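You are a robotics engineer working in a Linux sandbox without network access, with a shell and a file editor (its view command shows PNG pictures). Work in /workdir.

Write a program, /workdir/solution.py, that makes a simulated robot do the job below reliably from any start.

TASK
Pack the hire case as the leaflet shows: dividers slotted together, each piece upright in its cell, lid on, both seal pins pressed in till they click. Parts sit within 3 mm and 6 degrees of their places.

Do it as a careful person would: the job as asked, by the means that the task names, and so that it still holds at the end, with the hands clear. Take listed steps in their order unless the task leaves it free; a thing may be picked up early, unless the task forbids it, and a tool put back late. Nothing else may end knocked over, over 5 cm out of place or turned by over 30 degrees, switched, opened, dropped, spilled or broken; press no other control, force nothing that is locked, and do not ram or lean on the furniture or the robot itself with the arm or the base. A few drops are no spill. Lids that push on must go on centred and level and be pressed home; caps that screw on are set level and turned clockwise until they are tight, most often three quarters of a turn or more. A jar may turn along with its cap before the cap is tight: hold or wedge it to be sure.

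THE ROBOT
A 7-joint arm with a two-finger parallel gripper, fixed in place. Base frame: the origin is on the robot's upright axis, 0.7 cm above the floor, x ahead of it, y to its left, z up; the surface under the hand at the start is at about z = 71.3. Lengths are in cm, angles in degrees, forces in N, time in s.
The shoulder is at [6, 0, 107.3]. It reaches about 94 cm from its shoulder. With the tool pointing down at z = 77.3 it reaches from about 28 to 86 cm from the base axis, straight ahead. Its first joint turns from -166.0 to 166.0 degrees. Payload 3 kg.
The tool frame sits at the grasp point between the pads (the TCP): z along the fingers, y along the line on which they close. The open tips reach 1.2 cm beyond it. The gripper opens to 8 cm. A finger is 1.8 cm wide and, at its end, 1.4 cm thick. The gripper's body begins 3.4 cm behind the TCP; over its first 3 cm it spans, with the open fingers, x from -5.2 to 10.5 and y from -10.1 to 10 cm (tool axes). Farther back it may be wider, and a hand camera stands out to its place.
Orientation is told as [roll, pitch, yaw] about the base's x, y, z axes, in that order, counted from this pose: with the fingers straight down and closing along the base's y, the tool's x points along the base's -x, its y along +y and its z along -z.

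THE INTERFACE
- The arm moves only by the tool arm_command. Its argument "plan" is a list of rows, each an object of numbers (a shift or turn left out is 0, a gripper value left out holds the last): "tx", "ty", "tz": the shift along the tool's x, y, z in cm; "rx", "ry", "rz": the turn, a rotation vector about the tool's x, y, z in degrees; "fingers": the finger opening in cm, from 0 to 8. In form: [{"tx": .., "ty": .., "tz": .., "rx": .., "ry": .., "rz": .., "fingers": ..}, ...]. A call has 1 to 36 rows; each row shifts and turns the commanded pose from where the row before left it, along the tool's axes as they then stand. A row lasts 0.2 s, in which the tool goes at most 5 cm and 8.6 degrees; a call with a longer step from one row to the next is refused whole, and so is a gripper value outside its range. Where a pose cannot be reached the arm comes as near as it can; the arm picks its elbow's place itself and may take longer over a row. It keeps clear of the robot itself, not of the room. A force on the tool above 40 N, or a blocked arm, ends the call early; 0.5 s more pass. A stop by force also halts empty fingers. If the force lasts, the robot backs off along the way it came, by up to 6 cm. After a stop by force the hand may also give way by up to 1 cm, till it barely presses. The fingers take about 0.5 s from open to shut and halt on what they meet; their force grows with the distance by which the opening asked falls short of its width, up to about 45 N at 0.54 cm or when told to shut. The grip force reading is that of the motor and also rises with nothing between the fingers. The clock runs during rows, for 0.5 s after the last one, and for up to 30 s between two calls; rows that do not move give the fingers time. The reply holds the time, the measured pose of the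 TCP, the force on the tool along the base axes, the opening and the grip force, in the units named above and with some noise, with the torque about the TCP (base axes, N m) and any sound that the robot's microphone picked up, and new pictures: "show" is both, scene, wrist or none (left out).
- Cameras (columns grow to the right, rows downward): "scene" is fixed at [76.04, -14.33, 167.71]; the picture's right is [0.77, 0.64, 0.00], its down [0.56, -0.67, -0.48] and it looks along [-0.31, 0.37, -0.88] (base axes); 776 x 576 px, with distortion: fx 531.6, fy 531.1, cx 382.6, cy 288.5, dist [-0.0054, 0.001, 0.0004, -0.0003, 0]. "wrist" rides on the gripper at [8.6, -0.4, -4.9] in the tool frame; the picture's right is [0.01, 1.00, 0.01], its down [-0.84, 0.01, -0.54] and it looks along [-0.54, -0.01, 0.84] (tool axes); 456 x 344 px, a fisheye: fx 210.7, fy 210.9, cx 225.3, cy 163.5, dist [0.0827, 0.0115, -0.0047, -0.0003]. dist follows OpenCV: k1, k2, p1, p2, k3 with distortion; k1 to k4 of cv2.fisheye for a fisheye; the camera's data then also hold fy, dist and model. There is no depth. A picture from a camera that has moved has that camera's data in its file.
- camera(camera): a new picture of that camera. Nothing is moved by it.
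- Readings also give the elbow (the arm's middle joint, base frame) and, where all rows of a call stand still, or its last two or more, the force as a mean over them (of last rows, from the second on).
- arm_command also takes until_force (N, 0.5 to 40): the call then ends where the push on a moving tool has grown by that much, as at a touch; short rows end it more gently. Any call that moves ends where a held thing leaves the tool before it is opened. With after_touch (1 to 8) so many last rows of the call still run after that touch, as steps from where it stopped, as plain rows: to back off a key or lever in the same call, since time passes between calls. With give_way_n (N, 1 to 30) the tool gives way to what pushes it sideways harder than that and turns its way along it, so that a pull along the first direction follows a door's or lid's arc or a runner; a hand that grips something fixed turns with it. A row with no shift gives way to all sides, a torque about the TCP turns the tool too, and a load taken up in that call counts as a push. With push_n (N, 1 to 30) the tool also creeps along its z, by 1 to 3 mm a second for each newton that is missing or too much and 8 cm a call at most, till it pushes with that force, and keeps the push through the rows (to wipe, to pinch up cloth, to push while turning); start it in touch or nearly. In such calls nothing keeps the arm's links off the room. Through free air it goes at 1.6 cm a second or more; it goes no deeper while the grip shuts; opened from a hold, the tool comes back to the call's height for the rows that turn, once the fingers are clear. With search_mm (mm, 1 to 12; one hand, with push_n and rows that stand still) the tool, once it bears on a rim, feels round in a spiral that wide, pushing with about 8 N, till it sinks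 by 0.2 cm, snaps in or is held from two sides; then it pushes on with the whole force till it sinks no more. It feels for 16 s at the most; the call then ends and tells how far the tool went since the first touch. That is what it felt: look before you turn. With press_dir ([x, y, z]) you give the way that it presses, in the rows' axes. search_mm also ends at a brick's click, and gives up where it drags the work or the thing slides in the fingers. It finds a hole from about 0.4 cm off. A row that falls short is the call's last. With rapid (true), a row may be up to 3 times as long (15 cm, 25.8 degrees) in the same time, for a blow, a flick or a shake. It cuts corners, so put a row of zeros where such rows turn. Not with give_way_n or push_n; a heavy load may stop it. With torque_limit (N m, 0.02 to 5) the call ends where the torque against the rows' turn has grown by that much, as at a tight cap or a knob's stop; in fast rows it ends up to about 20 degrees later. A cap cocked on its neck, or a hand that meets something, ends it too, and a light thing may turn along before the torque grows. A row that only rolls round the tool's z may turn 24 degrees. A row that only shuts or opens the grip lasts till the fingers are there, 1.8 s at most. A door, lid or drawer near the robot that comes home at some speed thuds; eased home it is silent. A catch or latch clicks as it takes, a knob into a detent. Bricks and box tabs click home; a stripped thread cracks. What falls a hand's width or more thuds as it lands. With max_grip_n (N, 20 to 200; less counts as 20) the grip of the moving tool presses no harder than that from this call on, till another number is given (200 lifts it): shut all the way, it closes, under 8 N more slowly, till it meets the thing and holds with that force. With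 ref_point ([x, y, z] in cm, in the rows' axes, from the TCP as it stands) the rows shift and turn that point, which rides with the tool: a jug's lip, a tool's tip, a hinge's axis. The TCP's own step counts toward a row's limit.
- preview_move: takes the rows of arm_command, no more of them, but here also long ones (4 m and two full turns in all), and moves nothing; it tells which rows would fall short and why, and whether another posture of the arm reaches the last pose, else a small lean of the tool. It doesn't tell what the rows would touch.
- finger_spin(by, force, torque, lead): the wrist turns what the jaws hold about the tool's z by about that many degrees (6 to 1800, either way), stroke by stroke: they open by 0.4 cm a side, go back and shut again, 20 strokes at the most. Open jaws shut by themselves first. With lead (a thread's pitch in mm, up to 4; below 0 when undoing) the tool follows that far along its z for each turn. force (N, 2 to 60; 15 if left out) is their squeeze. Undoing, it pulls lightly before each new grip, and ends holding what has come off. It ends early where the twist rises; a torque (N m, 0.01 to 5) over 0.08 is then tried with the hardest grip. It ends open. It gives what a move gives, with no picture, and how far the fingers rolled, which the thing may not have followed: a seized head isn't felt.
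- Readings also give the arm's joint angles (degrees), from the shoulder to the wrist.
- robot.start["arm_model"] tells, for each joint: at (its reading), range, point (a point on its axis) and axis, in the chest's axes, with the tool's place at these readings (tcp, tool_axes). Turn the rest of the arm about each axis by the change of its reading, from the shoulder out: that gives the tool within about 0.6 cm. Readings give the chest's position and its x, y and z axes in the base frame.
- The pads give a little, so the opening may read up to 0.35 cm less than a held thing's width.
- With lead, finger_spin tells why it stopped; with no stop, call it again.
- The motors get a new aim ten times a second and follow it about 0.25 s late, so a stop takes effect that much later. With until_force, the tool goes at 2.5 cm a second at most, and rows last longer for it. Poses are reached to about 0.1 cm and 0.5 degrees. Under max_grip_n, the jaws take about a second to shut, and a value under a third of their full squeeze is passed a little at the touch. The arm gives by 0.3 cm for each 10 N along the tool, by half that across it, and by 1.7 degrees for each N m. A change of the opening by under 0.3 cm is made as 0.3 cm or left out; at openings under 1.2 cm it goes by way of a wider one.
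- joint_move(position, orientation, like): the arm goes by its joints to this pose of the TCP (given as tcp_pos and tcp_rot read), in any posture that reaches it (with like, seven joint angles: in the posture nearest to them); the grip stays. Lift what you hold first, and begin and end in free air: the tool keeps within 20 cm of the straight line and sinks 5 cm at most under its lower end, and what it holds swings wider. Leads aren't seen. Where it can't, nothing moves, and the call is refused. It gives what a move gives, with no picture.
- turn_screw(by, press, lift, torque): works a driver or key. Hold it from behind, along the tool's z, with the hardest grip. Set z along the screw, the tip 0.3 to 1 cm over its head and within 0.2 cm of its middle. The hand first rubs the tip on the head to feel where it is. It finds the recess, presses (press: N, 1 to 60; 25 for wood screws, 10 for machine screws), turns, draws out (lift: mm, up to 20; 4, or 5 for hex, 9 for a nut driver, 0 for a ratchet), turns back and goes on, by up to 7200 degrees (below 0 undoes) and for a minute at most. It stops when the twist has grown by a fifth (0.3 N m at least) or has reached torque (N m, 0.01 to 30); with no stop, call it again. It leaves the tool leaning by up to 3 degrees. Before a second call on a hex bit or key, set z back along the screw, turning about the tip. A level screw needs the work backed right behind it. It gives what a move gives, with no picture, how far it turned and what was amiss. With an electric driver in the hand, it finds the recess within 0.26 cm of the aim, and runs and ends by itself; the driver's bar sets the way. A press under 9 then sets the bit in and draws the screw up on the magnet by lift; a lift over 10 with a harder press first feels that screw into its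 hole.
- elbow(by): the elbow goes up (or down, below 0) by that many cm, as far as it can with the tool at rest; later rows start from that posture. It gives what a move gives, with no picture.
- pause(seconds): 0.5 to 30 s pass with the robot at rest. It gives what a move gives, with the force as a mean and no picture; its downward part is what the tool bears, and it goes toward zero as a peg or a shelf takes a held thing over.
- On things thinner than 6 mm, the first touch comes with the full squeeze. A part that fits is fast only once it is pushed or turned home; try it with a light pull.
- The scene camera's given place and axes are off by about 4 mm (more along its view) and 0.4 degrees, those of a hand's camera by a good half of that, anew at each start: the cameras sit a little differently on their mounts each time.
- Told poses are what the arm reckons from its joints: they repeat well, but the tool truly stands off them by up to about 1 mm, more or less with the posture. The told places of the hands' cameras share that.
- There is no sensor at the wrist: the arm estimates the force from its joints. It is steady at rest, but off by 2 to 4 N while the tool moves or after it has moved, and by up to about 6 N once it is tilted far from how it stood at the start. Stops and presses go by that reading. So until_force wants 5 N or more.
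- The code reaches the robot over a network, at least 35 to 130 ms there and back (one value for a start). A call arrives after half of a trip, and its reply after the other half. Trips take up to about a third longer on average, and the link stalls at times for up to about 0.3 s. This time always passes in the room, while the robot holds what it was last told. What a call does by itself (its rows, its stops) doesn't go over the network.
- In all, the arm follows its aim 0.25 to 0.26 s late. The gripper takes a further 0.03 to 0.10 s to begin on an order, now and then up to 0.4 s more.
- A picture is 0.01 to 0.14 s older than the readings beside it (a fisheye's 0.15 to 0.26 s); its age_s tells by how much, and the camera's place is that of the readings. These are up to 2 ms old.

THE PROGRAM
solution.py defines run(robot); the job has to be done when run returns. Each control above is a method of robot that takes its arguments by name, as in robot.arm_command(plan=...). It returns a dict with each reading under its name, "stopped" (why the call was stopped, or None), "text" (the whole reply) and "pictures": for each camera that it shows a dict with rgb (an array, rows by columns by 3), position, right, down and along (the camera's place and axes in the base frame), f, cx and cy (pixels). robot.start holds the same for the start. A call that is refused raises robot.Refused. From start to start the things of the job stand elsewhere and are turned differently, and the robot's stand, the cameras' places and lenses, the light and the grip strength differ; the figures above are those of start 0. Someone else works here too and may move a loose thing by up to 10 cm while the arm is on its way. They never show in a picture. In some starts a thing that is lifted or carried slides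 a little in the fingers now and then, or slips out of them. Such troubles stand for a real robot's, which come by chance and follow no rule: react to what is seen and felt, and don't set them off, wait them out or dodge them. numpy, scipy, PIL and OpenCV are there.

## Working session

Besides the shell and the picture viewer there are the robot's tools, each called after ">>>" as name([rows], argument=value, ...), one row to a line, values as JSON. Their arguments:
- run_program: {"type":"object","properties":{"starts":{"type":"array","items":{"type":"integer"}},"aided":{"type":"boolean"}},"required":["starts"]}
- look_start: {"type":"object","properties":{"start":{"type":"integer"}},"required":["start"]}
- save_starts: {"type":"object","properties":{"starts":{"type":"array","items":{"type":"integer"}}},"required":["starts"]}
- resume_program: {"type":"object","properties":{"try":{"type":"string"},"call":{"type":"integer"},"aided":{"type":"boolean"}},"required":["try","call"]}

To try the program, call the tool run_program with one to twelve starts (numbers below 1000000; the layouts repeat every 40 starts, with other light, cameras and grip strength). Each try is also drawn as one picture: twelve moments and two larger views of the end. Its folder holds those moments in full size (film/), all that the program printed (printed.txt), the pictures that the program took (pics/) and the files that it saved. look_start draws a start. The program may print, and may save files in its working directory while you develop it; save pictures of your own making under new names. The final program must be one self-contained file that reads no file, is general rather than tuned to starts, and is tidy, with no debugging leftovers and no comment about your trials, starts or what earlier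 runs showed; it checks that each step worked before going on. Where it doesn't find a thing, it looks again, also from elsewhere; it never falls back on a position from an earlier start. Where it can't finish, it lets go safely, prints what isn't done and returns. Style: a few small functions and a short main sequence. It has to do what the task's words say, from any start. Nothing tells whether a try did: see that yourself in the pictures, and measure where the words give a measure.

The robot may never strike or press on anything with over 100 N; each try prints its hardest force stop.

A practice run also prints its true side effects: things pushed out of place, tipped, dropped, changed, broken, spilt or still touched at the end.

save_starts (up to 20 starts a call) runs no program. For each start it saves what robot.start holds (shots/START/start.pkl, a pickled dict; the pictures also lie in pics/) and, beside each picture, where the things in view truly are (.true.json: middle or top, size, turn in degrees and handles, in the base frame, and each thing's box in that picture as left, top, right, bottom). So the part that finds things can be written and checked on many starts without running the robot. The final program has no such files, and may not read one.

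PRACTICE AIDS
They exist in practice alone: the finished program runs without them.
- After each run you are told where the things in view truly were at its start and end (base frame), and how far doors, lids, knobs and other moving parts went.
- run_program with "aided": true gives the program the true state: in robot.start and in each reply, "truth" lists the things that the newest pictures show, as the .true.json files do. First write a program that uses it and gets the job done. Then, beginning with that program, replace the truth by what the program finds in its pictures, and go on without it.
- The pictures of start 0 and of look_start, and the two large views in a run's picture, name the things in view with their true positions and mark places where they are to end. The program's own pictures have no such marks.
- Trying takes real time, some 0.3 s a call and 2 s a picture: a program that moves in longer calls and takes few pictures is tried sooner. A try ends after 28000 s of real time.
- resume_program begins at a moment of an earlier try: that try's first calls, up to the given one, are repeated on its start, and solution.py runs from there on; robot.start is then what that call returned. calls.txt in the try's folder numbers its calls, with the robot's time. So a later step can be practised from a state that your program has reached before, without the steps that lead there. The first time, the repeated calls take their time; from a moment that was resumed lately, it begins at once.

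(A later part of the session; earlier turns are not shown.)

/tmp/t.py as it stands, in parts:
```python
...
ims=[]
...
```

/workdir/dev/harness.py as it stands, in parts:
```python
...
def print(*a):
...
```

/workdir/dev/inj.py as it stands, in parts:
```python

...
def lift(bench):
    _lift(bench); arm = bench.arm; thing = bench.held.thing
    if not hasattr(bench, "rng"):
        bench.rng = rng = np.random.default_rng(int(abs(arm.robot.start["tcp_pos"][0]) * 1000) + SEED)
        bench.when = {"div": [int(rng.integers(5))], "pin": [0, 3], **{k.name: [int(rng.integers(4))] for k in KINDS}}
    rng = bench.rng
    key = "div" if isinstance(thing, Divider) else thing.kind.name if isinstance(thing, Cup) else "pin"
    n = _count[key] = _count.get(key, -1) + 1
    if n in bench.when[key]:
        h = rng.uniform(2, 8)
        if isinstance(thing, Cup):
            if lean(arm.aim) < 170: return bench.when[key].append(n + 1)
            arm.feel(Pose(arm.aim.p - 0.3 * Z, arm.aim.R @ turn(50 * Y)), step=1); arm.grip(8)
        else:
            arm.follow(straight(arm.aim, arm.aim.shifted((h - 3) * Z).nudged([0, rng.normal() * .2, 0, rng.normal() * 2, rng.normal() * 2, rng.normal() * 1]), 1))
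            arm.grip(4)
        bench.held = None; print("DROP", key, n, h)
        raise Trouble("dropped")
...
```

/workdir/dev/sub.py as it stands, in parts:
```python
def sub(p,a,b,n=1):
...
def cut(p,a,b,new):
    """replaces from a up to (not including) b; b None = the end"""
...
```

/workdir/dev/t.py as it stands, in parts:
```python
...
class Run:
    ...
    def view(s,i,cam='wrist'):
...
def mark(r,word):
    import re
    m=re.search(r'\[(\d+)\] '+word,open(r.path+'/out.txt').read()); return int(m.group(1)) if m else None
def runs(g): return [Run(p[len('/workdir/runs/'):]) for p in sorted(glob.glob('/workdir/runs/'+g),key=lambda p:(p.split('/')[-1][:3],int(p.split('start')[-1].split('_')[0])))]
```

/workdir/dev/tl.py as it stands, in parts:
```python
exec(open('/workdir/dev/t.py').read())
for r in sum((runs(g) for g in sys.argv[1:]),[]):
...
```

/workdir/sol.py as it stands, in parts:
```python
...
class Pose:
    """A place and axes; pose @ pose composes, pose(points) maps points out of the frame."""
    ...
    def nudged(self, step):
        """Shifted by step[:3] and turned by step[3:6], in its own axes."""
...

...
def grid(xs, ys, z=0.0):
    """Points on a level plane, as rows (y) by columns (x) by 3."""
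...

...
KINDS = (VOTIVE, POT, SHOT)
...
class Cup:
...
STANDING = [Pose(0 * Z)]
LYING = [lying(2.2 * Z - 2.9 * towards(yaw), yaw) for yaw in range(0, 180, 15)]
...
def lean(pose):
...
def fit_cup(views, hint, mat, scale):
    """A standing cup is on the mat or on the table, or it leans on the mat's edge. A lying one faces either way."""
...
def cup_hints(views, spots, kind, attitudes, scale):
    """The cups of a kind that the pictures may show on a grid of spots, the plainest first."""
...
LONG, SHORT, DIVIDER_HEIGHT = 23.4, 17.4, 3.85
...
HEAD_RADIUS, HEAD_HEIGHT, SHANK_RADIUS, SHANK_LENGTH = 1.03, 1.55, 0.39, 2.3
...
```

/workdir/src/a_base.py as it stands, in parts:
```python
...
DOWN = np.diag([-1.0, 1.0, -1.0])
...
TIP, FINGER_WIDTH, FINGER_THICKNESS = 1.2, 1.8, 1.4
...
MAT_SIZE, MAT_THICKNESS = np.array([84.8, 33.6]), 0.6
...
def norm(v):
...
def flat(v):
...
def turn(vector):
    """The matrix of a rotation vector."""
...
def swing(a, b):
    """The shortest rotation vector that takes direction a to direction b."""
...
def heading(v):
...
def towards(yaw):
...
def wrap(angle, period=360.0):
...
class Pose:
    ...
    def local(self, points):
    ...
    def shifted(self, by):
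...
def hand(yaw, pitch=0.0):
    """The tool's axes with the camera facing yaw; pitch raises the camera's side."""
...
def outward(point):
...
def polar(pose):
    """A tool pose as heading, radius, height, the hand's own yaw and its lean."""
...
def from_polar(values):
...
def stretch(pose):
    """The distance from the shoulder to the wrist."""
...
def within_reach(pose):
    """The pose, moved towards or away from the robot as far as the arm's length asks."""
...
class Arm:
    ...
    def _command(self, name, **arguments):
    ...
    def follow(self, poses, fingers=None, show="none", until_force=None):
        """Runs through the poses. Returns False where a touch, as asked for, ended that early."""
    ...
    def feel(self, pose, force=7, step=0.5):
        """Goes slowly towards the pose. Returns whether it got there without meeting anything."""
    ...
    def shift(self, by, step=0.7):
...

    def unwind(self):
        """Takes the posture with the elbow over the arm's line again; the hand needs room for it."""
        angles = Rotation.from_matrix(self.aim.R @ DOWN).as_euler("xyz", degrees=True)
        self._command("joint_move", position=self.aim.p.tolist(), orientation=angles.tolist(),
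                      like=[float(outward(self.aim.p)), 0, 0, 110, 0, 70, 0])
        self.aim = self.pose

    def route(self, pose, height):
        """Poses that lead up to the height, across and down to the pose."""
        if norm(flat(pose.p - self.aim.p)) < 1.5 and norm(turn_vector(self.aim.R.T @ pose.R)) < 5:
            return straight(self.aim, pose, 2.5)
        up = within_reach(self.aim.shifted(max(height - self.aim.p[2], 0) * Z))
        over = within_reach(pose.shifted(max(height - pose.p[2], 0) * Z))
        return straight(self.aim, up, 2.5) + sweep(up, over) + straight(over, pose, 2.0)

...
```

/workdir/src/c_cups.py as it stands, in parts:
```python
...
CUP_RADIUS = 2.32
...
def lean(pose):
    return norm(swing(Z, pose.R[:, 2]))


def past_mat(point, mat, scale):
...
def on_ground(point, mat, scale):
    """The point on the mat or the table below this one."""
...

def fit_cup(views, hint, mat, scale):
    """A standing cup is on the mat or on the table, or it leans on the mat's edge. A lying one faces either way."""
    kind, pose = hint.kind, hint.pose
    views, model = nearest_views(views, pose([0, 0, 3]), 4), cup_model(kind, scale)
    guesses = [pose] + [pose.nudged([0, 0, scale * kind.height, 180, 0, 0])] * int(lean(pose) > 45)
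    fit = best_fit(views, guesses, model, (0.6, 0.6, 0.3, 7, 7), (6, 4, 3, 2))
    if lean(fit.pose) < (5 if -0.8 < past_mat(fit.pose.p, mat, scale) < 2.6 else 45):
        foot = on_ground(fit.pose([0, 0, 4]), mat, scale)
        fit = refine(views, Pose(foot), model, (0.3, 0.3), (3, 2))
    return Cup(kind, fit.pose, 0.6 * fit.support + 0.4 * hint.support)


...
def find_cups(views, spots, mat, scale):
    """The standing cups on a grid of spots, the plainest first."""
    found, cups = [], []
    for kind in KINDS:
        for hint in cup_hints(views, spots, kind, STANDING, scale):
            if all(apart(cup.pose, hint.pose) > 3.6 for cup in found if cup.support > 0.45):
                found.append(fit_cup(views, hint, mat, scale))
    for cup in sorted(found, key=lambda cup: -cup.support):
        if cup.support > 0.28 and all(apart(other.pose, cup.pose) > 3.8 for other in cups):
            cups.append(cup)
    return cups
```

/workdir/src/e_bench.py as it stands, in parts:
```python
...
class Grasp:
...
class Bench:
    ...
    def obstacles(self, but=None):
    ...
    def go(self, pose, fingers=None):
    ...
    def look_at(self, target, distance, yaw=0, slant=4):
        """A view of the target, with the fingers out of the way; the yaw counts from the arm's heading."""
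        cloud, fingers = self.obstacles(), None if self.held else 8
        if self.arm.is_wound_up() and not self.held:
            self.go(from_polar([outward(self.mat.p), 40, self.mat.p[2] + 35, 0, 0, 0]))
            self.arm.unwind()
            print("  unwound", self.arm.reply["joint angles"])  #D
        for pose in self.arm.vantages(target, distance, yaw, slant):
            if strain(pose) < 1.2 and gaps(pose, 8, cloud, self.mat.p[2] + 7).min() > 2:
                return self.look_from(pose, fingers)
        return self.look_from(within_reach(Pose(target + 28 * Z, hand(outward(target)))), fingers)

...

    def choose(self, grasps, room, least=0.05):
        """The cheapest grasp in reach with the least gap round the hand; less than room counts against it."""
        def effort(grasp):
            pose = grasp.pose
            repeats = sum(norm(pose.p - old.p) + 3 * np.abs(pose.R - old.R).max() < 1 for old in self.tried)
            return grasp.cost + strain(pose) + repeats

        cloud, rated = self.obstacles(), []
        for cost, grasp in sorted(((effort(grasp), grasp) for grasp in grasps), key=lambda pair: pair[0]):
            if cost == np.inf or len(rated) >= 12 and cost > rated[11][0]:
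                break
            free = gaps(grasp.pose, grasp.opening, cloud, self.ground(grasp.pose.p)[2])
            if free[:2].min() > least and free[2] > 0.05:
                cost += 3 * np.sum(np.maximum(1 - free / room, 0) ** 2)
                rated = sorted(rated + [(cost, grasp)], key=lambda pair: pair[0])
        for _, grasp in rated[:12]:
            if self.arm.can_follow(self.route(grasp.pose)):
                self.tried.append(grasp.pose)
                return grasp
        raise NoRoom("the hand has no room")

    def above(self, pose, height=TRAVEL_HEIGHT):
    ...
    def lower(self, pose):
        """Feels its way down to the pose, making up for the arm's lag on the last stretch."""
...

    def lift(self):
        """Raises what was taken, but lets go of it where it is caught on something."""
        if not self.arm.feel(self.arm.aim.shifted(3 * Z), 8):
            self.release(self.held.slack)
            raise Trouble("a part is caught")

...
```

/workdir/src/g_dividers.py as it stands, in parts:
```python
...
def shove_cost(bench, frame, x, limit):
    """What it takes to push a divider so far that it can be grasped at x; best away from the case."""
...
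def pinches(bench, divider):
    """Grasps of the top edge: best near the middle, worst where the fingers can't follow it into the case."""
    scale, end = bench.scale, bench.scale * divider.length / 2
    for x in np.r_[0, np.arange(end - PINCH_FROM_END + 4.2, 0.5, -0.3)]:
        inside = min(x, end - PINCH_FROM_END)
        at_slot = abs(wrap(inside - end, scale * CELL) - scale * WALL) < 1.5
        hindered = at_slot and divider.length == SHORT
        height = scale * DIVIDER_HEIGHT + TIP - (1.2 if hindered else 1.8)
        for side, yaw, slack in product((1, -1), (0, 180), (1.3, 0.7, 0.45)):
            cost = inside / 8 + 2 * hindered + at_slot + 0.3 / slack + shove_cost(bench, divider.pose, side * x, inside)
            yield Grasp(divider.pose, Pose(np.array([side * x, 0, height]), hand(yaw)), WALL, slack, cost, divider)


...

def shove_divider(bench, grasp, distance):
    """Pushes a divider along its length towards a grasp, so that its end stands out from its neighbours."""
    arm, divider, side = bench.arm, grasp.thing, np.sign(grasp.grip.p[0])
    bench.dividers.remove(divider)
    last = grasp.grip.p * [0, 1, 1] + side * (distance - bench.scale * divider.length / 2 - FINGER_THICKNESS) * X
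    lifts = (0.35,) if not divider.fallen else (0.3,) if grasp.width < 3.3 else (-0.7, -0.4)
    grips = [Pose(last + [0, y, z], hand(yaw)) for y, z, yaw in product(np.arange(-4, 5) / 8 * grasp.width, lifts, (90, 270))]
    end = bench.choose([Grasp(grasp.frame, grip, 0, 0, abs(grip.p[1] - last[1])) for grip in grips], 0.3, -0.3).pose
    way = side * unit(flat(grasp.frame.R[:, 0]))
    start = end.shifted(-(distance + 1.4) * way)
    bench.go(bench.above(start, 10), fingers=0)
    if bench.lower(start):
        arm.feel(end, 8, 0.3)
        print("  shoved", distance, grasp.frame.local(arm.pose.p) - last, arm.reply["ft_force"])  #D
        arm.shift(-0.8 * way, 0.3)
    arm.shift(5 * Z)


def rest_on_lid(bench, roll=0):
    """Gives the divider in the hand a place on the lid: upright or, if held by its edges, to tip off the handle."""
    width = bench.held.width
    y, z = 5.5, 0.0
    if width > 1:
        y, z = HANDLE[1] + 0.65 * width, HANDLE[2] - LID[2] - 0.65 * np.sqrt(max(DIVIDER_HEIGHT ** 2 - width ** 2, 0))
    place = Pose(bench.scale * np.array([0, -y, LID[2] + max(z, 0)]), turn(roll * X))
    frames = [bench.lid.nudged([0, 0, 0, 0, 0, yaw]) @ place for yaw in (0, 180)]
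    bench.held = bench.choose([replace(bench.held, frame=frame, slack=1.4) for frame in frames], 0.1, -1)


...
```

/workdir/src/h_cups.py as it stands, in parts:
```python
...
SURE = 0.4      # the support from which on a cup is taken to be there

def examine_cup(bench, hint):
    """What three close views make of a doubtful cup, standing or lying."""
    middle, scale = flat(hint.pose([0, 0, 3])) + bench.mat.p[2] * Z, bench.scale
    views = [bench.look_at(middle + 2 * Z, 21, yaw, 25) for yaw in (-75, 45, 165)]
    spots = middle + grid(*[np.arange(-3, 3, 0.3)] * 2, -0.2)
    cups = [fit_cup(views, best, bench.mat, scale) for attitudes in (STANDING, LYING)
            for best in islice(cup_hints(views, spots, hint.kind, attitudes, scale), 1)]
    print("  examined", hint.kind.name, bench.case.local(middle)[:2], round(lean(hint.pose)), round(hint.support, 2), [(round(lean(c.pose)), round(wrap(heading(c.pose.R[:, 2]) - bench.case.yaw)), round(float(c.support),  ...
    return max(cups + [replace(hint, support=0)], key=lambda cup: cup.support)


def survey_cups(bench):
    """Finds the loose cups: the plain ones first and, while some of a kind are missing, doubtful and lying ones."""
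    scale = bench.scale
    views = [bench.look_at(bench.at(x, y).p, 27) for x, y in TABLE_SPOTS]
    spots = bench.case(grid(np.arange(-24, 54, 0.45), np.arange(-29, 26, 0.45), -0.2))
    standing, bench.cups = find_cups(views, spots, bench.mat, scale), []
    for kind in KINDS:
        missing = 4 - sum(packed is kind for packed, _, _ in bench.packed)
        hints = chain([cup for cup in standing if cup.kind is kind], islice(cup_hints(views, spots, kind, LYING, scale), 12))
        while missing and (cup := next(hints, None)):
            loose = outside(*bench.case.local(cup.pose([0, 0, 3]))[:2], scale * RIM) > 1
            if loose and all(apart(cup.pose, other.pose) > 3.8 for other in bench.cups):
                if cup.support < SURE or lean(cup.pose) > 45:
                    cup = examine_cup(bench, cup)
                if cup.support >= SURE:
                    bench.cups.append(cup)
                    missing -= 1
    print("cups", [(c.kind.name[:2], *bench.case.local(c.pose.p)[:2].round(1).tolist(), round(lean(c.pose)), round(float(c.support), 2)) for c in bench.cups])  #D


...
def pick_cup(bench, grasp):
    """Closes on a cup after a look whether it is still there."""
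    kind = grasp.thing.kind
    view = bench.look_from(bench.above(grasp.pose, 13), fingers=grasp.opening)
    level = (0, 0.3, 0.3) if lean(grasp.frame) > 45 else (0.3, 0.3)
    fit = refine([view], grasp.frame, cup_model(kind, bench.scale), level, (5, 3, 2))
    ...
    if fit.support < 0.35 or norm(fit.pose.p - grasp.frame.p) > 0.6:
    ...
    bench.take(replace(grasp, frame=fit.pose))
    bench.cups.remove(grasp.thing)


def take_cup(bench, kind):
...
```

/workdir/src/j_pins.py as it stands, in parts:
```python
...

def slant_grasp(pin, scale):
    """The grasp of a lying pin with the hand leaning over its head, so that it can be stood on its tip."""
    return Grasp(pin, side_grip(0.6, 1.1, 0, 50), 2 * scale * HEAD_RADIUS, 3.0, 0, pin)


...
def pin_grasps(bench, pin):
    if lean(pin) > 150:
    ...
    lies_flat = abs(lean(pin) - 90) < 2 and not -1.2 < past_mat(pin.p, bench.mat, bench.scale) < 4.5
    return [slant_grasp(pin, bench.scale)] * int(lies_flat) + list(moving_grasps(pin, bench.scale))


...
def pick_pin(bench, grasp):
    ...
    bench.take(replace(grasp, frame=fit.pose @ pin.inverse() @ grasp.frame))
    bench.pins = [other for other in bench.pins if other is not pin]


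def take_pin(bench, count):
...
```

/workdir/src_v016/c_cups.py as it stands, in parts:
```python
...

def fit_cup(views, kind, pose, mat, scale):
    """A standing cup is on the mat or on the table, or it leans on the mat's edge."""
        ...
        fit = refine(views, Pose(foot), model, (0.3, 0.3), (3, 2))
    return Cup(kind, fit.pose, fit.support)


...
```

View /tmp/a.png

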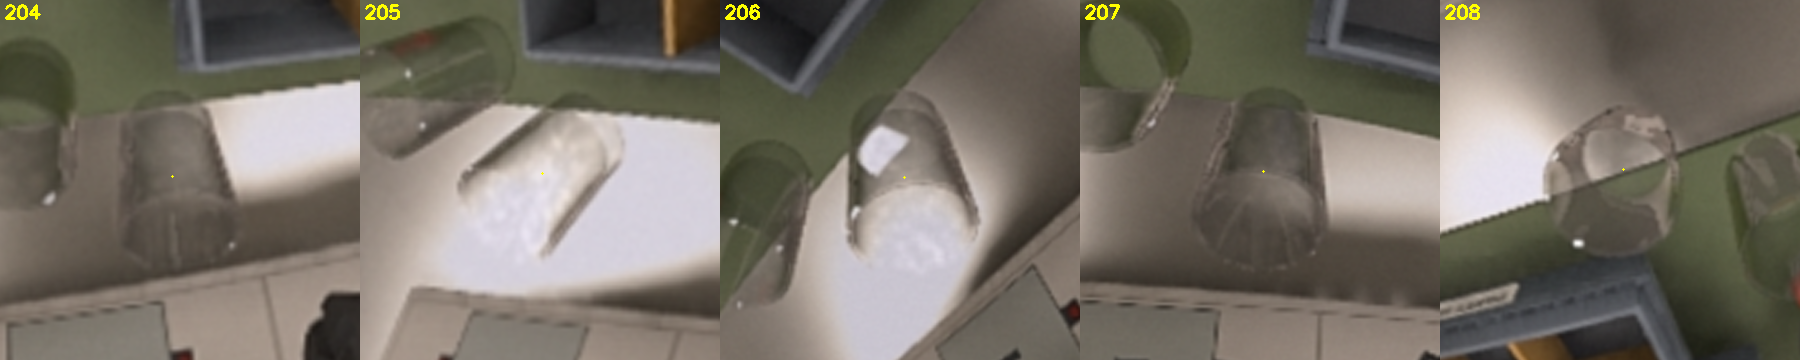

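```bash
cd /workdir && cat > /tmp/a.py <<'E'
exec(open('/workdir/dev/t.py').read())
import re
for r in runs('020_start1[367]'):
    s=r.scale; mat=r.case.nudged([-2.45*s,-4.32*s,0,0,0,0]); n=0
    for m in re.finditer(r'\[(\d+)\]   examined (\w+ \w+) \[(.*?)\] (\d+) ([\d.]+)',open(r.path+'/out.txt').read()):
        n+=1
        if n>16: break
        i=int(m[1]); kind=[k for k in KINDS if k.name==m[2]][0]; p=np.array(m[3].split(),float)
        V=[r.view(j) for j in r.idx if j<i][-3:]; middle=r.case([*p,0])
        spots = middle + grid(*[np.arange(-3, 3, 0.3)] * 2, -0.2)
        H=[Cup(kind,Pose(middle-.2*Z),0)]+[h for a in (STANDING,LYING) for h in islice(cup_hints(V,spots,kind,a,s),1)]
        C=[(fit_cup(V,replace(h,support=0),mat,s),h) for h in H]
        print(r.k,m[2][:4],p,m[4],m[5],[(round(lean(c.pose)),round(c.support/.6*100),round(h.support*100)) for c,h in C])
E
python3 /tmp/a.py
```

```text
13 shot [ 36.   -15.36] 0 0.37 [(0, 44, 0), (0, 44, 45), (94, 13, 16)]
16 sauc [42.48  6.24] 0 0.37 [(0, 49, 0), (0, 49, 72), (86, 20, 44)]
16 shot [ 25.24 -23.  ] 9 0.36 [(9, 47, 0), (9, 47, 34), (91, 21, 28)]
16 shot [-15.01   2.15] 90 0.35 [(0, 16, 0), (0, 23, 25), (90, 23, 24)]
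16 shot [-13.3    3.39] 90 0.25 [(0, 20, 0), (0, 22, 26), (94, 20, 20)]
16 sauc [42.48  6.19] 0 0.37 [(0, 48, 0), (0, 49, 72), (86, 21, 43)]
16 shot [ -7.94 -27.9 ] 0 0.33 [(0, 19, 0), (0, 15, 17), (88, 17, 16)]
16 shot [ 51.6 -27.4] 0 0.29 [(0, 10, 0), (88, 10, 15)]
16 shot [-15.01   1.7 ] 90 0.35 [(0, 19, 0), (0, 15, 24), (91, 28, 27)]
16 shot [-4.74 25.49] 90 0.26 [(0, 12, 0), (0, 13, 19), (92, 15, 23)]
16 shot [ -9.58 -28.9 ] 90 0.25 [(0, 13, 0), (0, 16, 20), (91, 24, 14)]
16 sauc [42.46  6.23] 0 0.4 [(0, 48, 0), (0, 48, 72), (85, 24, 44)]
16 sauc [39.04 14.29] 90 0.41 [(11, 46, 0), (11, 47, 69), (86, 24, 42)]
16 shot [ -7.17 -27.84] 0 0.3 [(0, 18, 0), (0, 15, 17), (91, 21, 14)]
16 shot [-15.01   1.7 ] 90 0.39 [(0, 17, 0), (0, 17, 27), (86, 23, 24)]
16 shot [-4.74 25.49] 90 0.24 [(0, 13, 0), (0, 10, 15), (93, 17, 23)]
16 shot [-0.7  24.12] 90 0.24 [(0, 13, 0), (86, 16, 30)]
17 shot [13.55 14.69] 11 0.38 [(12, 48, 0), (7, 31, 16), (99, 17, 21)]
17 shot [-3.85 21.84] 90 0.39 [(0, 5, 0), (0, 11, 17), (92, 17, 30)]
17 shot [ 0.65 21.39] 90 0.37 [(0, 16, 0), (0, 17, 22), (85, 20, 25)]
17 shot [ 1.55 24.57] 90 0.32 [(0, 15, 0), (0, 13, 18), (84, 16, 36)]
17 shot [-1.59 25.49] 90 0.3 [(0, 10, 0), (0, 11, 26), (93, 15, 36)]
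17 shot [ 46.67 -27.1 ] 90 0.29 [(0, 6, 0), (0, 13, 24), (95, 14, 18)]
17 shot [ 46.64 -28.9 ] 90 0.27 [(0, 13, 0), (0, 5, 17), (99, 20, 17)]
17 shot [17.3  25.47] 90 0.26 [(0, 9, 0), (0, 16, 22), (88, 21, 35)]
17 shot [13.57 14.62] 10 0.39 [(12, 46, 0), (86, 20, 23)]
17 shot [ 0.2  21.39] 90 0.38 [(0, 17, 0), (0, 17, 21), (85, 19, 29)]
17 shot [-2.95 21.42] 90 0.37 [(0, 18, 0), (0, 14, 24), (81, 18, 26)]
17 shot [-1.15 25.02] 90 0.34 [(0, 9, 0), (0, 12, 26), (84, 18, 36)]
17 shot [ 46.67 -25.75] 90 0.3 [(0, 7, 0), (0, 11, 19), (94, 21, 19)]
17 shot [ 2.01 24.97] 90 0.3 [(0, 14, 0), (89, 16, 37)]
17 shot [13.55 14.66] 11 0.38 [(11, 48, 0), (8, 34, 16), (97, 18, 22)]
17 shot [-3.85 21.84] 90 0.39 [(0, 7, 0), (0, 13, 17), (93, 14, 26)]
```

```bash
cd /workdir && cat > /tmp/e.py <<'E'
exec(open('/workdir/dev/sub.py').read())
sub('c_cups.py','    return norm(swing(Z, pose.R[:, 2]))','    return np.degrees(np.arccos(np.clip(pose.R[2, 2], -1, 1)))')
sub('c_cups.py','def fit_cup(views, hint, mat, scale):','def fit_cup(views, kind, pose, mat, scale):')
sub('c_cups.py','    kind, pose = hint.kind, hint.pose\n','')
sub('c_cups.py','0.6 * fit.support + 0.4 * hint.support)','fit.support)')
sub('c_cups.py','''                found.append(fit_cup(views, hint, mat, scale))
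''','''                cup = fit_cup(views, kind, hint.pose, mat, scale)
                found.append(replace(cup, support=0.6 * cup.support + 0.4 * hint.support))
''')
cut('h_cups.py','SURE = ','def survey_cups','''

def examine_cup(bench, hint):
    """The cup, standing or lying, that three close views make of a doubtful one, or None."""
    kind, scale, middle = hint.kind, bench.scale, on_ground(hint.pose([0, 0, 3]), bench.mat, bench.scale)
    views = [bench.look_at(middle + 2 * Z, 21, yaw, 25) for yaw in (-60, 45, 150)]
    lain = islice(cup_hints(views, middle + grid(*[np.arange(-3, 3, 0.3)] * 2), kind, LYING, scale), 1)
    cups = [fit_cup(views, kind, pose, bench.mat, scale) for pose in [Pose(middle)] + [cup.pose for cup in lain]]
    print("  examined", kind.name, bench.case.local(middle)[:2], round(lean(hint.pose)), round(hint.support, 2), [(round(lean(c.pose)), round(wrap(heading(c.pose.R[:, 2]) - bench.case.yaw)), round(float(c.support), 2)) for c in cups])  #D
    return max((cup for cup in cups if cup.support > 0.32), key=lambda cup: cup.support, default=None)


''')
sub('h_cups.py','''                if cup.support < SURE or lean(cup.pose) > 45:
                    cup = examine_cup(bench, cup)
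                if cup.support >= SURE:
''','''                plain = cup.support > 0.4 and lean(cup.pose) < 45
                if plain or (cup := examine_cup(bench, cup)):
''')
sub('h_cups.py','''    bench.cups.remove(grasp.thing)
''','''    bench.cups.remove(grasp.thing)
    bench.draw_in(CUP_RADIUS if lean(grasp.frame) < 45 else kind.height)
''')
sub('j_pins.py','''if other is not pin]
''','''if other is not pin]
    bench.draw_in(SHANK_LENGTH)
''')
sub('j_pins.py','''def slant_grasp(pin, scale):''','''def slant_grasp(pin, scale, slack=3.0):''')
sub('j_pins.py','HEAD_RADIUS, 3.0, 0, pin)','HEAD_RADIUS, slack, 0, pin)')
sub('j_pins.py','''    return [slant_grasp(pin, bench.scale)] * int(lies_flat) + list(''','''    return [slant_grasp(pin, bench.scale, slack) for slack in (3.0, 1.6) if lies_flat] + list(''')
sub('e_bench.py','''    def lift(self):''','''    def draw_in(self, size):
        """Brings a thing that was taken at the mat's edge in over the mat, as far as there is room, and rights it."""
        frame, cloud = self.held.frame, self.obstacles()
        if not -1.8 < past_mat(frame.p, self.mat, self.scale) < 4.5:
            return
        axes = turn(swing(frame.R[:, 2], Z) * (lean(frame) < 45)) @ frame.R
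        steps = [step for step in grid(*[np.arange(-6, 7)] * 2, MAT_THICKNESS).reshape(-1, 3)
                 if all(norm(flat(cloud - frame.p - share * step)).min() > size + 0.4 for share in (0.4, 0.7, 1))]
        costs = [max(past_mat(frame.p + step, self.mat, self.scale) + 2.2, 0) + norm(step) / 5 for step in steps]
        with suppress(NoRoom):
            self.held = self.choose([replace(self.held, frame=Pose(frame.p + step, axes), cost=cost)
                                     for step, cost in zip(steps, costs)], 1.0)
            print("  drawn in", self.case.R.T @ (self.held.frame.p - frame.p))  #D
            self.arm.feel(self.arm.aim.shifted(0.9 * Z))
            self.arm.feel(self.held.pose.shifted(0.3 * Z))

    def lift(self):''')
sub('e_bench.py','self.arm.feel(self.arm.aim.shifted(3 * Z), 8)','self.arm.feel(within_reach(self.arm.aim.shifted(3 * Z)), 8)')
sub('e_bench.py','''            self.go(from_polar([outward(self.mat.p), 40, self.mat.p[2] + 35, 0, 0, 0]))
            self.arm.unwind()
''','''            in_the_open = from_polar([outward(self.mat.p), 42, self.mat.p[2] + 35, 0, 0, 0])
            with suppress(Trouble):
                self.arm.follow(self.arm.route(in_the_open, self.mat.p[2] + 22))
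            self.arm.unwind(in_the_open)
''')
cut('a_base.py','    def unwind(self):','    def route','''    def unwind(self, pose):
        """Goes to the pose with the elbow over the arm's line again; the hand needs room for that."""
        angles = Rotation.from_matrix(pose.R @ DOWN).as_euler("xyz", degrees=True)
        self._command("joint_move", position=pose.p.tolist(), orientation=angles.tolist(),
                      like=[float(outward(pose.p)), 0, 0, 110, 0, 70, 0])
        self.aim = self.pose

''')
sub('e_bench.py','def choose(self, grasps, room, least=0.05):','def choose(self, grasps, room, least=0.05, but=None):')
sub('e_bench.py','cloud, rated = self.obstacles(), []','cloud, rated = self.obstacles(but), []')
cut('g_dividers.py','def shove_divider','def rest_on_lid','''def shove_divider(bench, grasp, distance):
    """Pushes a divider along its length towards a grasp, so that its end stands out from its neighbours."""
    arm, divider, scale = bench.arm, grasp.thing, bench.scale
    pose = divider.pose.nudged([0, 0, 0, 0, 0, 180 * (divider.pose.local(grasp.pose.p)[0] < 0)])
    x, way = distance - scale * divider.length / 2 - FINGER_THICKNESS, towards(pose.yaw)
    pushes = [Grasp(Pose(pose([x, 0, share * DIVIDER_HEIGHT]), turn(pose.yaw * Z)), Pose(y * Y + 0.6 * Z, hand(yaw)),
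                    0, 0, abs(share - 0.75) + abs(y))
              for share, y, yaw in product(np.arange(0.15, 1, 0.15), (0, 0.5, -0.5), (90, 270))]
    end = bench.choose(pushes, 0.3, -0.2, but=divider).pose
    start = end.shifted(-(distance + 1.4) * way)
    bench.go(bench.above(start, 10), fingers=0)
    if bench.lower(start):
        bench.dividers.remove(divider)
        arm.feel(end, 8, 0.3)
        print("  shoved", distance, pose.local(arm.pose.p) - x * X, arm.reply["ft_force"])  #D
        arm.shift(-0.8 * way, 0.3)
    arm.shift(5 * Z)


''')
sub('g_dividers.py','0.3 / slack + shove_cost(','0.3 / slack + 2 * shove_cost(')
sub('/workdir/dev/inj.py','if lean(arm.aim) < 170:','if lean(arm.aim) < 170 or not -12 < bench.case.local(arm.aim.p)[1] or polar(arm.aim)[1] > 75:')
sub('/workdir/dev/inj.py','arm.aim.R @ turn(50 * Y))','min((arm.aim.R @ turn(a * Y) for a in (50, -45)), key=lambda R: stretch(Pose(arm.aim.p, R))))')
sub('/workdir/dev/inj.py','[int(rng.integers(4))] for k','[0] for k')
E
python3 /tmp/e.py; dev/mk.sh dev/inj.py dev/harness.py; grep -n "^ *1[01][0-9] " runs/020_start17/calls.txt | head -3; head -5 runs/020_start17/calls.txt
```

```text
100:100 246.7 s arm_command
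101:101 249.1 s arm_command
102:102 251.3 s arm_command
1 0.1 s camera
2 3.3 s arm_command
3 6.2 s arm_command
4 9.2 s arm_command
5 13.8 s arm_command
```

>>> run_program(starts=[17,13,7,25], aided=true)

```text
start 17: the program ran to its end; ended at 2807 s after 1213 calls; force stops 0; side effects: none; picture: runs/021_start17/film.png
truly, at the start (base frame, cm): long divider middle [27.9, 56.6, 75.4], turned 132.0 degrees; long divider middle [29.9, 59.8, 75.4], turned -49.0 degrees; short divider middle [21.9, 52.8, 75.4], turned 131.0 degrees; short divider middle [23.9, 54.6, 75.4], turned 131.0 degrees; short divider middle [25.9, 56.3, 75.4], turned 131.0 degrees; shot glass middle [84.9, 21.3, 76.5], turned -55.0 degrees; shot glass middle [66.5, 11.5, 76.5], turned 28.0 degrees; shot glass middle [77.0, 41.3, 76.3], turned -70.0 degrees; shot glass middle [77.8, 34.7, 76.5], turned -56.0 degrees; votive glass middle [66.1, 21.9, 76.4], turned 31.0 degrees; votive glass middle [73.7, 19.3, 76.4], turned -27.0 degrees; votive glass middle [49.6, 20.8, 76.4], turned -30.0 degrees; votive glass middle [59.5, 17.9, 76.4], turned -145.0 degrees; sauce pot middle [68.1, -4.5, 76.0], turned -137.0 degrees; sauce pot middle [71.0, 2.8, 76.3], turned -58.0 degrees; sauce pot middle [76.7, 7.1, 76.3], turned 136.0 degrees
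truly, at the end (base frame, cm): long divider middle [59.5, 44.3, 75.8], turned 131.0 degrees; long divider middle [54.9, 40.3, 75.8], turned -49.0 degrees; short divider middle [57.2, 42.4, 75.8], turned 41.0 degrees; short divider middle [42.7, 68.3, 77.5], turned -46.0 degrees; short divider middle [53.3, 46.9, 75.8], turned 41.0 degrees; shot glass middle [84.9, 21.3, 76.5], turned -55.0 degrees; shot glass middle [66.5, 11.5, 76.5], turned 28.0 degrees; shot glass middle [77.1, 41.4, 76.3], turned -70.0 degrees; shot glass middle [77.8, 34.7, 76.5], turned -56.0 degrees; votive glass middle [66.1, 21.9, 76.4], turned 31.0 degrees; votive glass middle [73.7, 19.3, 76.4], turned -27.0 degrees; votive glass middle [49.6, 20.8, 76.4], turned -30.0 degrees; votive glass middle [59.4, 17.9, 76.4], turned -145.0 degrees; sauce pot middle [68.0, -4.6, 76.0], turned -137.0 degrees; sauce pot middle [71.0, 2.8, 76.3], turned -58.0 degrees; sauce pot middle [76.7, 7.1, 76.3], turned 136.0 degrees
cpu 95 calls 1214 pics 357

start 13: the program ran to its end; ended at 1045 s after 485 calls; force stops 0; side effects: none; picture: runs/021_start13/film.png
truly, at the start (base frame, cm): long divider middle [12.5, 67.1, 73.5], turned 140.0 degrees; long divider middle [14.1, 69.1, 73.5], turned 140.0 degrees; short divider middle [7.5, 61.3, 73.5], turned 140.0 degrees; short divider middle [9.2, 63.2, 73.5], turned 140.0 degrees; short divider middle [10.8, 65.2, 73.5], turned 140.0 degrees; shot glass middle [60.4, 21.7, 74.6], turned -47.0 degrees; shot glass middle [32.5, 35.8, 74.3], turned 94.0 degrees; shot glass middle [45.9, 72.7, 74.3], turned -108.0 degrees; shot glass middle [54.4, 30.2, 74.6], turned 50.0 degrees; votive glass middle [68.1, 21.2, 73.9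], turned -135.0 degrees; votive glass middle [76.2, 46.8, 74.2], turned 5.0 degrees; votive glass middle [66.2, 40.4, 74.5], turned 158.0 degrees; votive glass middle [58.4, 62.0, 74.2], turned 41.0 degrees; sauce pot middle [41.6, 32.0, 74.4], turned -6.0 degrees; sauce pot middle [62.1, 14.5, 73.8], turned 134.0 degrees; sauce pot middle [65.3, 56.2, 74.1], turned 90.0 degrees
truly, at the end (base frame, cm): long divider middle [23.9, 80.7, 75.5], turned -30.0 degrees; long divider middle [44.5, 59.0, 73.9], turned 140.0 degrees; short divider middle [7.5, 61.3, 73.5], turned 140.0 degrees; short divider middle [9.2, 63.2, 73.5], turned 140.0 degrees; short divider middle [10.8, 65.2, 73.5], turned 140.0 degrees; shot glass middle [60.4, 21.7, 74.6], turned -47.0 degrees; shot glass middle [32.5, 35.8, 74.3], turned 94.0 degrees; shot glass middle [45.9, 72.7, 74.3], turned -108.0 degrees; shot glass middle [54.4, 30.2, 74.6], turned 50.0 degrees; votive glass middle [68.1, 21.2, 73.9], turned -135.0 degrees; votive glass middle [76.2, 46.8, 74.2], turned 5.0 degrees; votive glass middle [66.2, 40.4, 74.5], turned 158.0 degrees; votive glass middle [58.4, 62.0, 74.2], turned 41.0 degrees; sauce pot middle [41.6, 32.0, 74.4], turned -6.0 degrees; sauce pot middle [62.1, 14.5, 73.8], turned 134.0 degrees; sauce pot middle [65.3, 56.2, 74.1], turned 90.0 degrees
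cpu 57 calls 486 pics 164

start 7: the program ran to its end; ended at 942 s after 407 calls; force stops 0; side effects: none; picture: runs/021_start7/film.png
truly, at the start (base frame, cm): long divider middle [21.1, 47.0, 73.7], turned 131.0 degrees; long divider middle [24.5, 47.5, 73.7], turned 138.0 degrees; short divider middle [14.5, 42.6, 73.7], turned 131.0 degrees; short divider middle [17.2, 43.6, 73.7], turned 131.0 degrees; short divider middle [17.8, 46.3, 73.7], turned 135.0 degrees; shot glass middle [58.9, -9.1, 74.8], turned 27.0 degrees; shot glass middle [39.0, 14.4, 74.8], turned -95.0 degrees; shot glass middle [63.7, 17.3, 74.8], turned -55.0 degrees; shot glass middle [73.6, 27.5, 74.5], turned -119.0 degrees; votive glass middle [69.5, 4.0, 74.7], turned -163.0 degrees; votive glass middle [82.8, 9.4, 74.7], turned -173.0 degrees; votive glass middle [50.1, 5.1, 74.7], turned -59.0 degrees; votive glass middle [76.9, 5.5, 74.7], turned -146.0 degrees; sauce pot middle [59.0, 6.7, 74.6], turned 38.0 degrees; sauce pot middle [71.3, -5.6, 74.3], turned 39.0 degrees; sauce pot middle [73.5, 16.2, 74.6], turned -69.0 degrees
truly, at the end (base frame, cm): long divider middle [35.3, 59.3, 75.8], turned -60.0 degrees; long divider middle [38.1, 61.9, 76.0], turned 130.0 degrees; short divider middle [14.5, 42.6, 73.7], turned 131.0 degrees; short divider middle [17.2, 43.6, 73.7], turned 131.0 degrees; short divider middle [17.8, 46.3, 73.7], turned 135.0 degrees; shot glass middle [58.9, -9.1, 74.8], turned 27.0 degrees; shot glass middle [39.0, 14.4, 74.8], turned -95.0 degrees; shot glass middle [63.7, 17.3, 74.8], turned -55.0 degrees; shot glass middle [73.6, 27.5, 74.5], turned -119.0 degrees; votive glass middle [69.5, 4.0, 74.7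], turned -163.0 degrees; votive glass middle [82.8, 9.4, 74.7], turned -173.0 degrees; votive glass middle [50.1, 5.1, 74.7], turned -59.0 degrees; votive glass middle [76.9, 5.5, 74.7], turned -146.0 degrees; sauce pot middle [59.0, 6.7, 74.6], turned 38.0 degrees; sauce pot middle [71.3, -5.6, 74.3], turned 39.0 degrees; sauce pot middle [73.5, 16.2, 74.6], turned -69.0 degrees
cpu 56 calls 408 pics 141

start 25: the program ran to its end; ended at 850 s after 328 calls; force stops 0; side effects: none; picture: runs/021_start25/film.png
truly, at the start (base frame, cm): long divider middle [27.9, 50.0, 74.7], turned 129.0 degrees; long divider middle [30.0, 51.7, 74.7], turned 129.0 degrees; short divider middle [20.9, 43.9, 74.7], turned 125.0 degrees; short divider middle [23.8, 46.7, 74.7], turned 129.0 degrees; short divider middle [25.9, 48.4, 74.7], turned 129.0 degrees; shot glass middle [62.3, 9.2, 75.7], turned -14.0 degrees; shot glass middle [64.5, -7.5, 75.7], turned -69.0 degrees; shot glass middle [49.9, 14.8, 75.7], turned 155.0 degrees; shot glass middle [41.6, 20.4, 75.7], turned -24.0 degrees; votive glass middle [80.7, -1.3, 75.4], turned -59.0 degrees; votive glass middle [72.3, 13.4, 75.6], turned 104.0 degrees; votive glass middle [79.4, 28.0, 75.4], turned -1.0 degrees; votive glass middle [87.5, 6.8, 75.6], turned 149.0 degrees; sauce pot middle [76.9, 4.7, 75.5], turned 46.0 degrees; sauce pot middle [73.9, -7.4, 75.2], turned -21.0 degrees; sauce pot middle [56.6, 3.6, 75.5], turned 169.0 degrees
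truly, at the end (base frame, cm): long divider middle [58.9, 35.2, 75.0], turned 129.0 degrees; long divider middle [54.2, 31.4, 75.0], turned 129.0 degrees; short divider middle [56.6, 33.3, 75.0], turned 39.0 degrees; short divider middle [52.8, 38.1, 75.0], turned 39.0 degrees; short divider middle [60.4, 28.6, 75.0], turned 39.0 degrees; shot glass middle [62.3, 9.2, 75.7], turned -14.0 degrees; shot glass middle [64.5, -7.5, 75.7], turned -69.0 degrees; shot glass middle [49.9, 14.8, 75.7], turned 155.0 degrees; shot glass middle [41.6, 20.4, 75.7], turned -24.0 degrees; votive glass middle [50.9, 40.5, 76.0], turned -50.0 degrees; votive glass middle [62.3, 26.4, 76.0], turned 121.0 degrees; votive glass middle [54.7, 35.6, 76.0], turned 23.0 degrees; votive glass middle [58.5, 31.0, 76.0], turned 172.0 degrees; sauce pot middle [76.9, 4.7, 75.5], turned 46.0 degrees; sauce pot middle [73.9, -7.4, 75.2], turned -21.0 degrees; sauce pot middle [56.6, 3.6, 75.5], turned 169.0 degrees
cpu 106 calls 329 pics 133
```

```bash
cd /workdir && ls runs | tail -30 && wc -l src/*.py
```

```text
016_start24
016_start27
016_start3
016_start37
016_start8
017_start1
017_start11
017_start13
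017_start15
017_start16
017_start17
017_start18
017_start2
017_start20
017_start25
017_start7
017_start9
018_start13
018_start17
018_start18
018_start9
019_start9
020_start13
020_start16
020_start17
020_start18
021_start13
021_start17
021_start25
021_start7
  382 src/a_base.py
  142 src/a_fit.py
  118 src/b_case.py
  159 src/c_cups.py
  213 src/d_parts.py
  284 src/e_bench.py
   48 src/f_case.py
  221 src/g_dividers.py
  149 src/h_cups.py
   59 src/i_lid.py
  123 src/j_pins.py
   45 src/z_main.py
 1943 total
```

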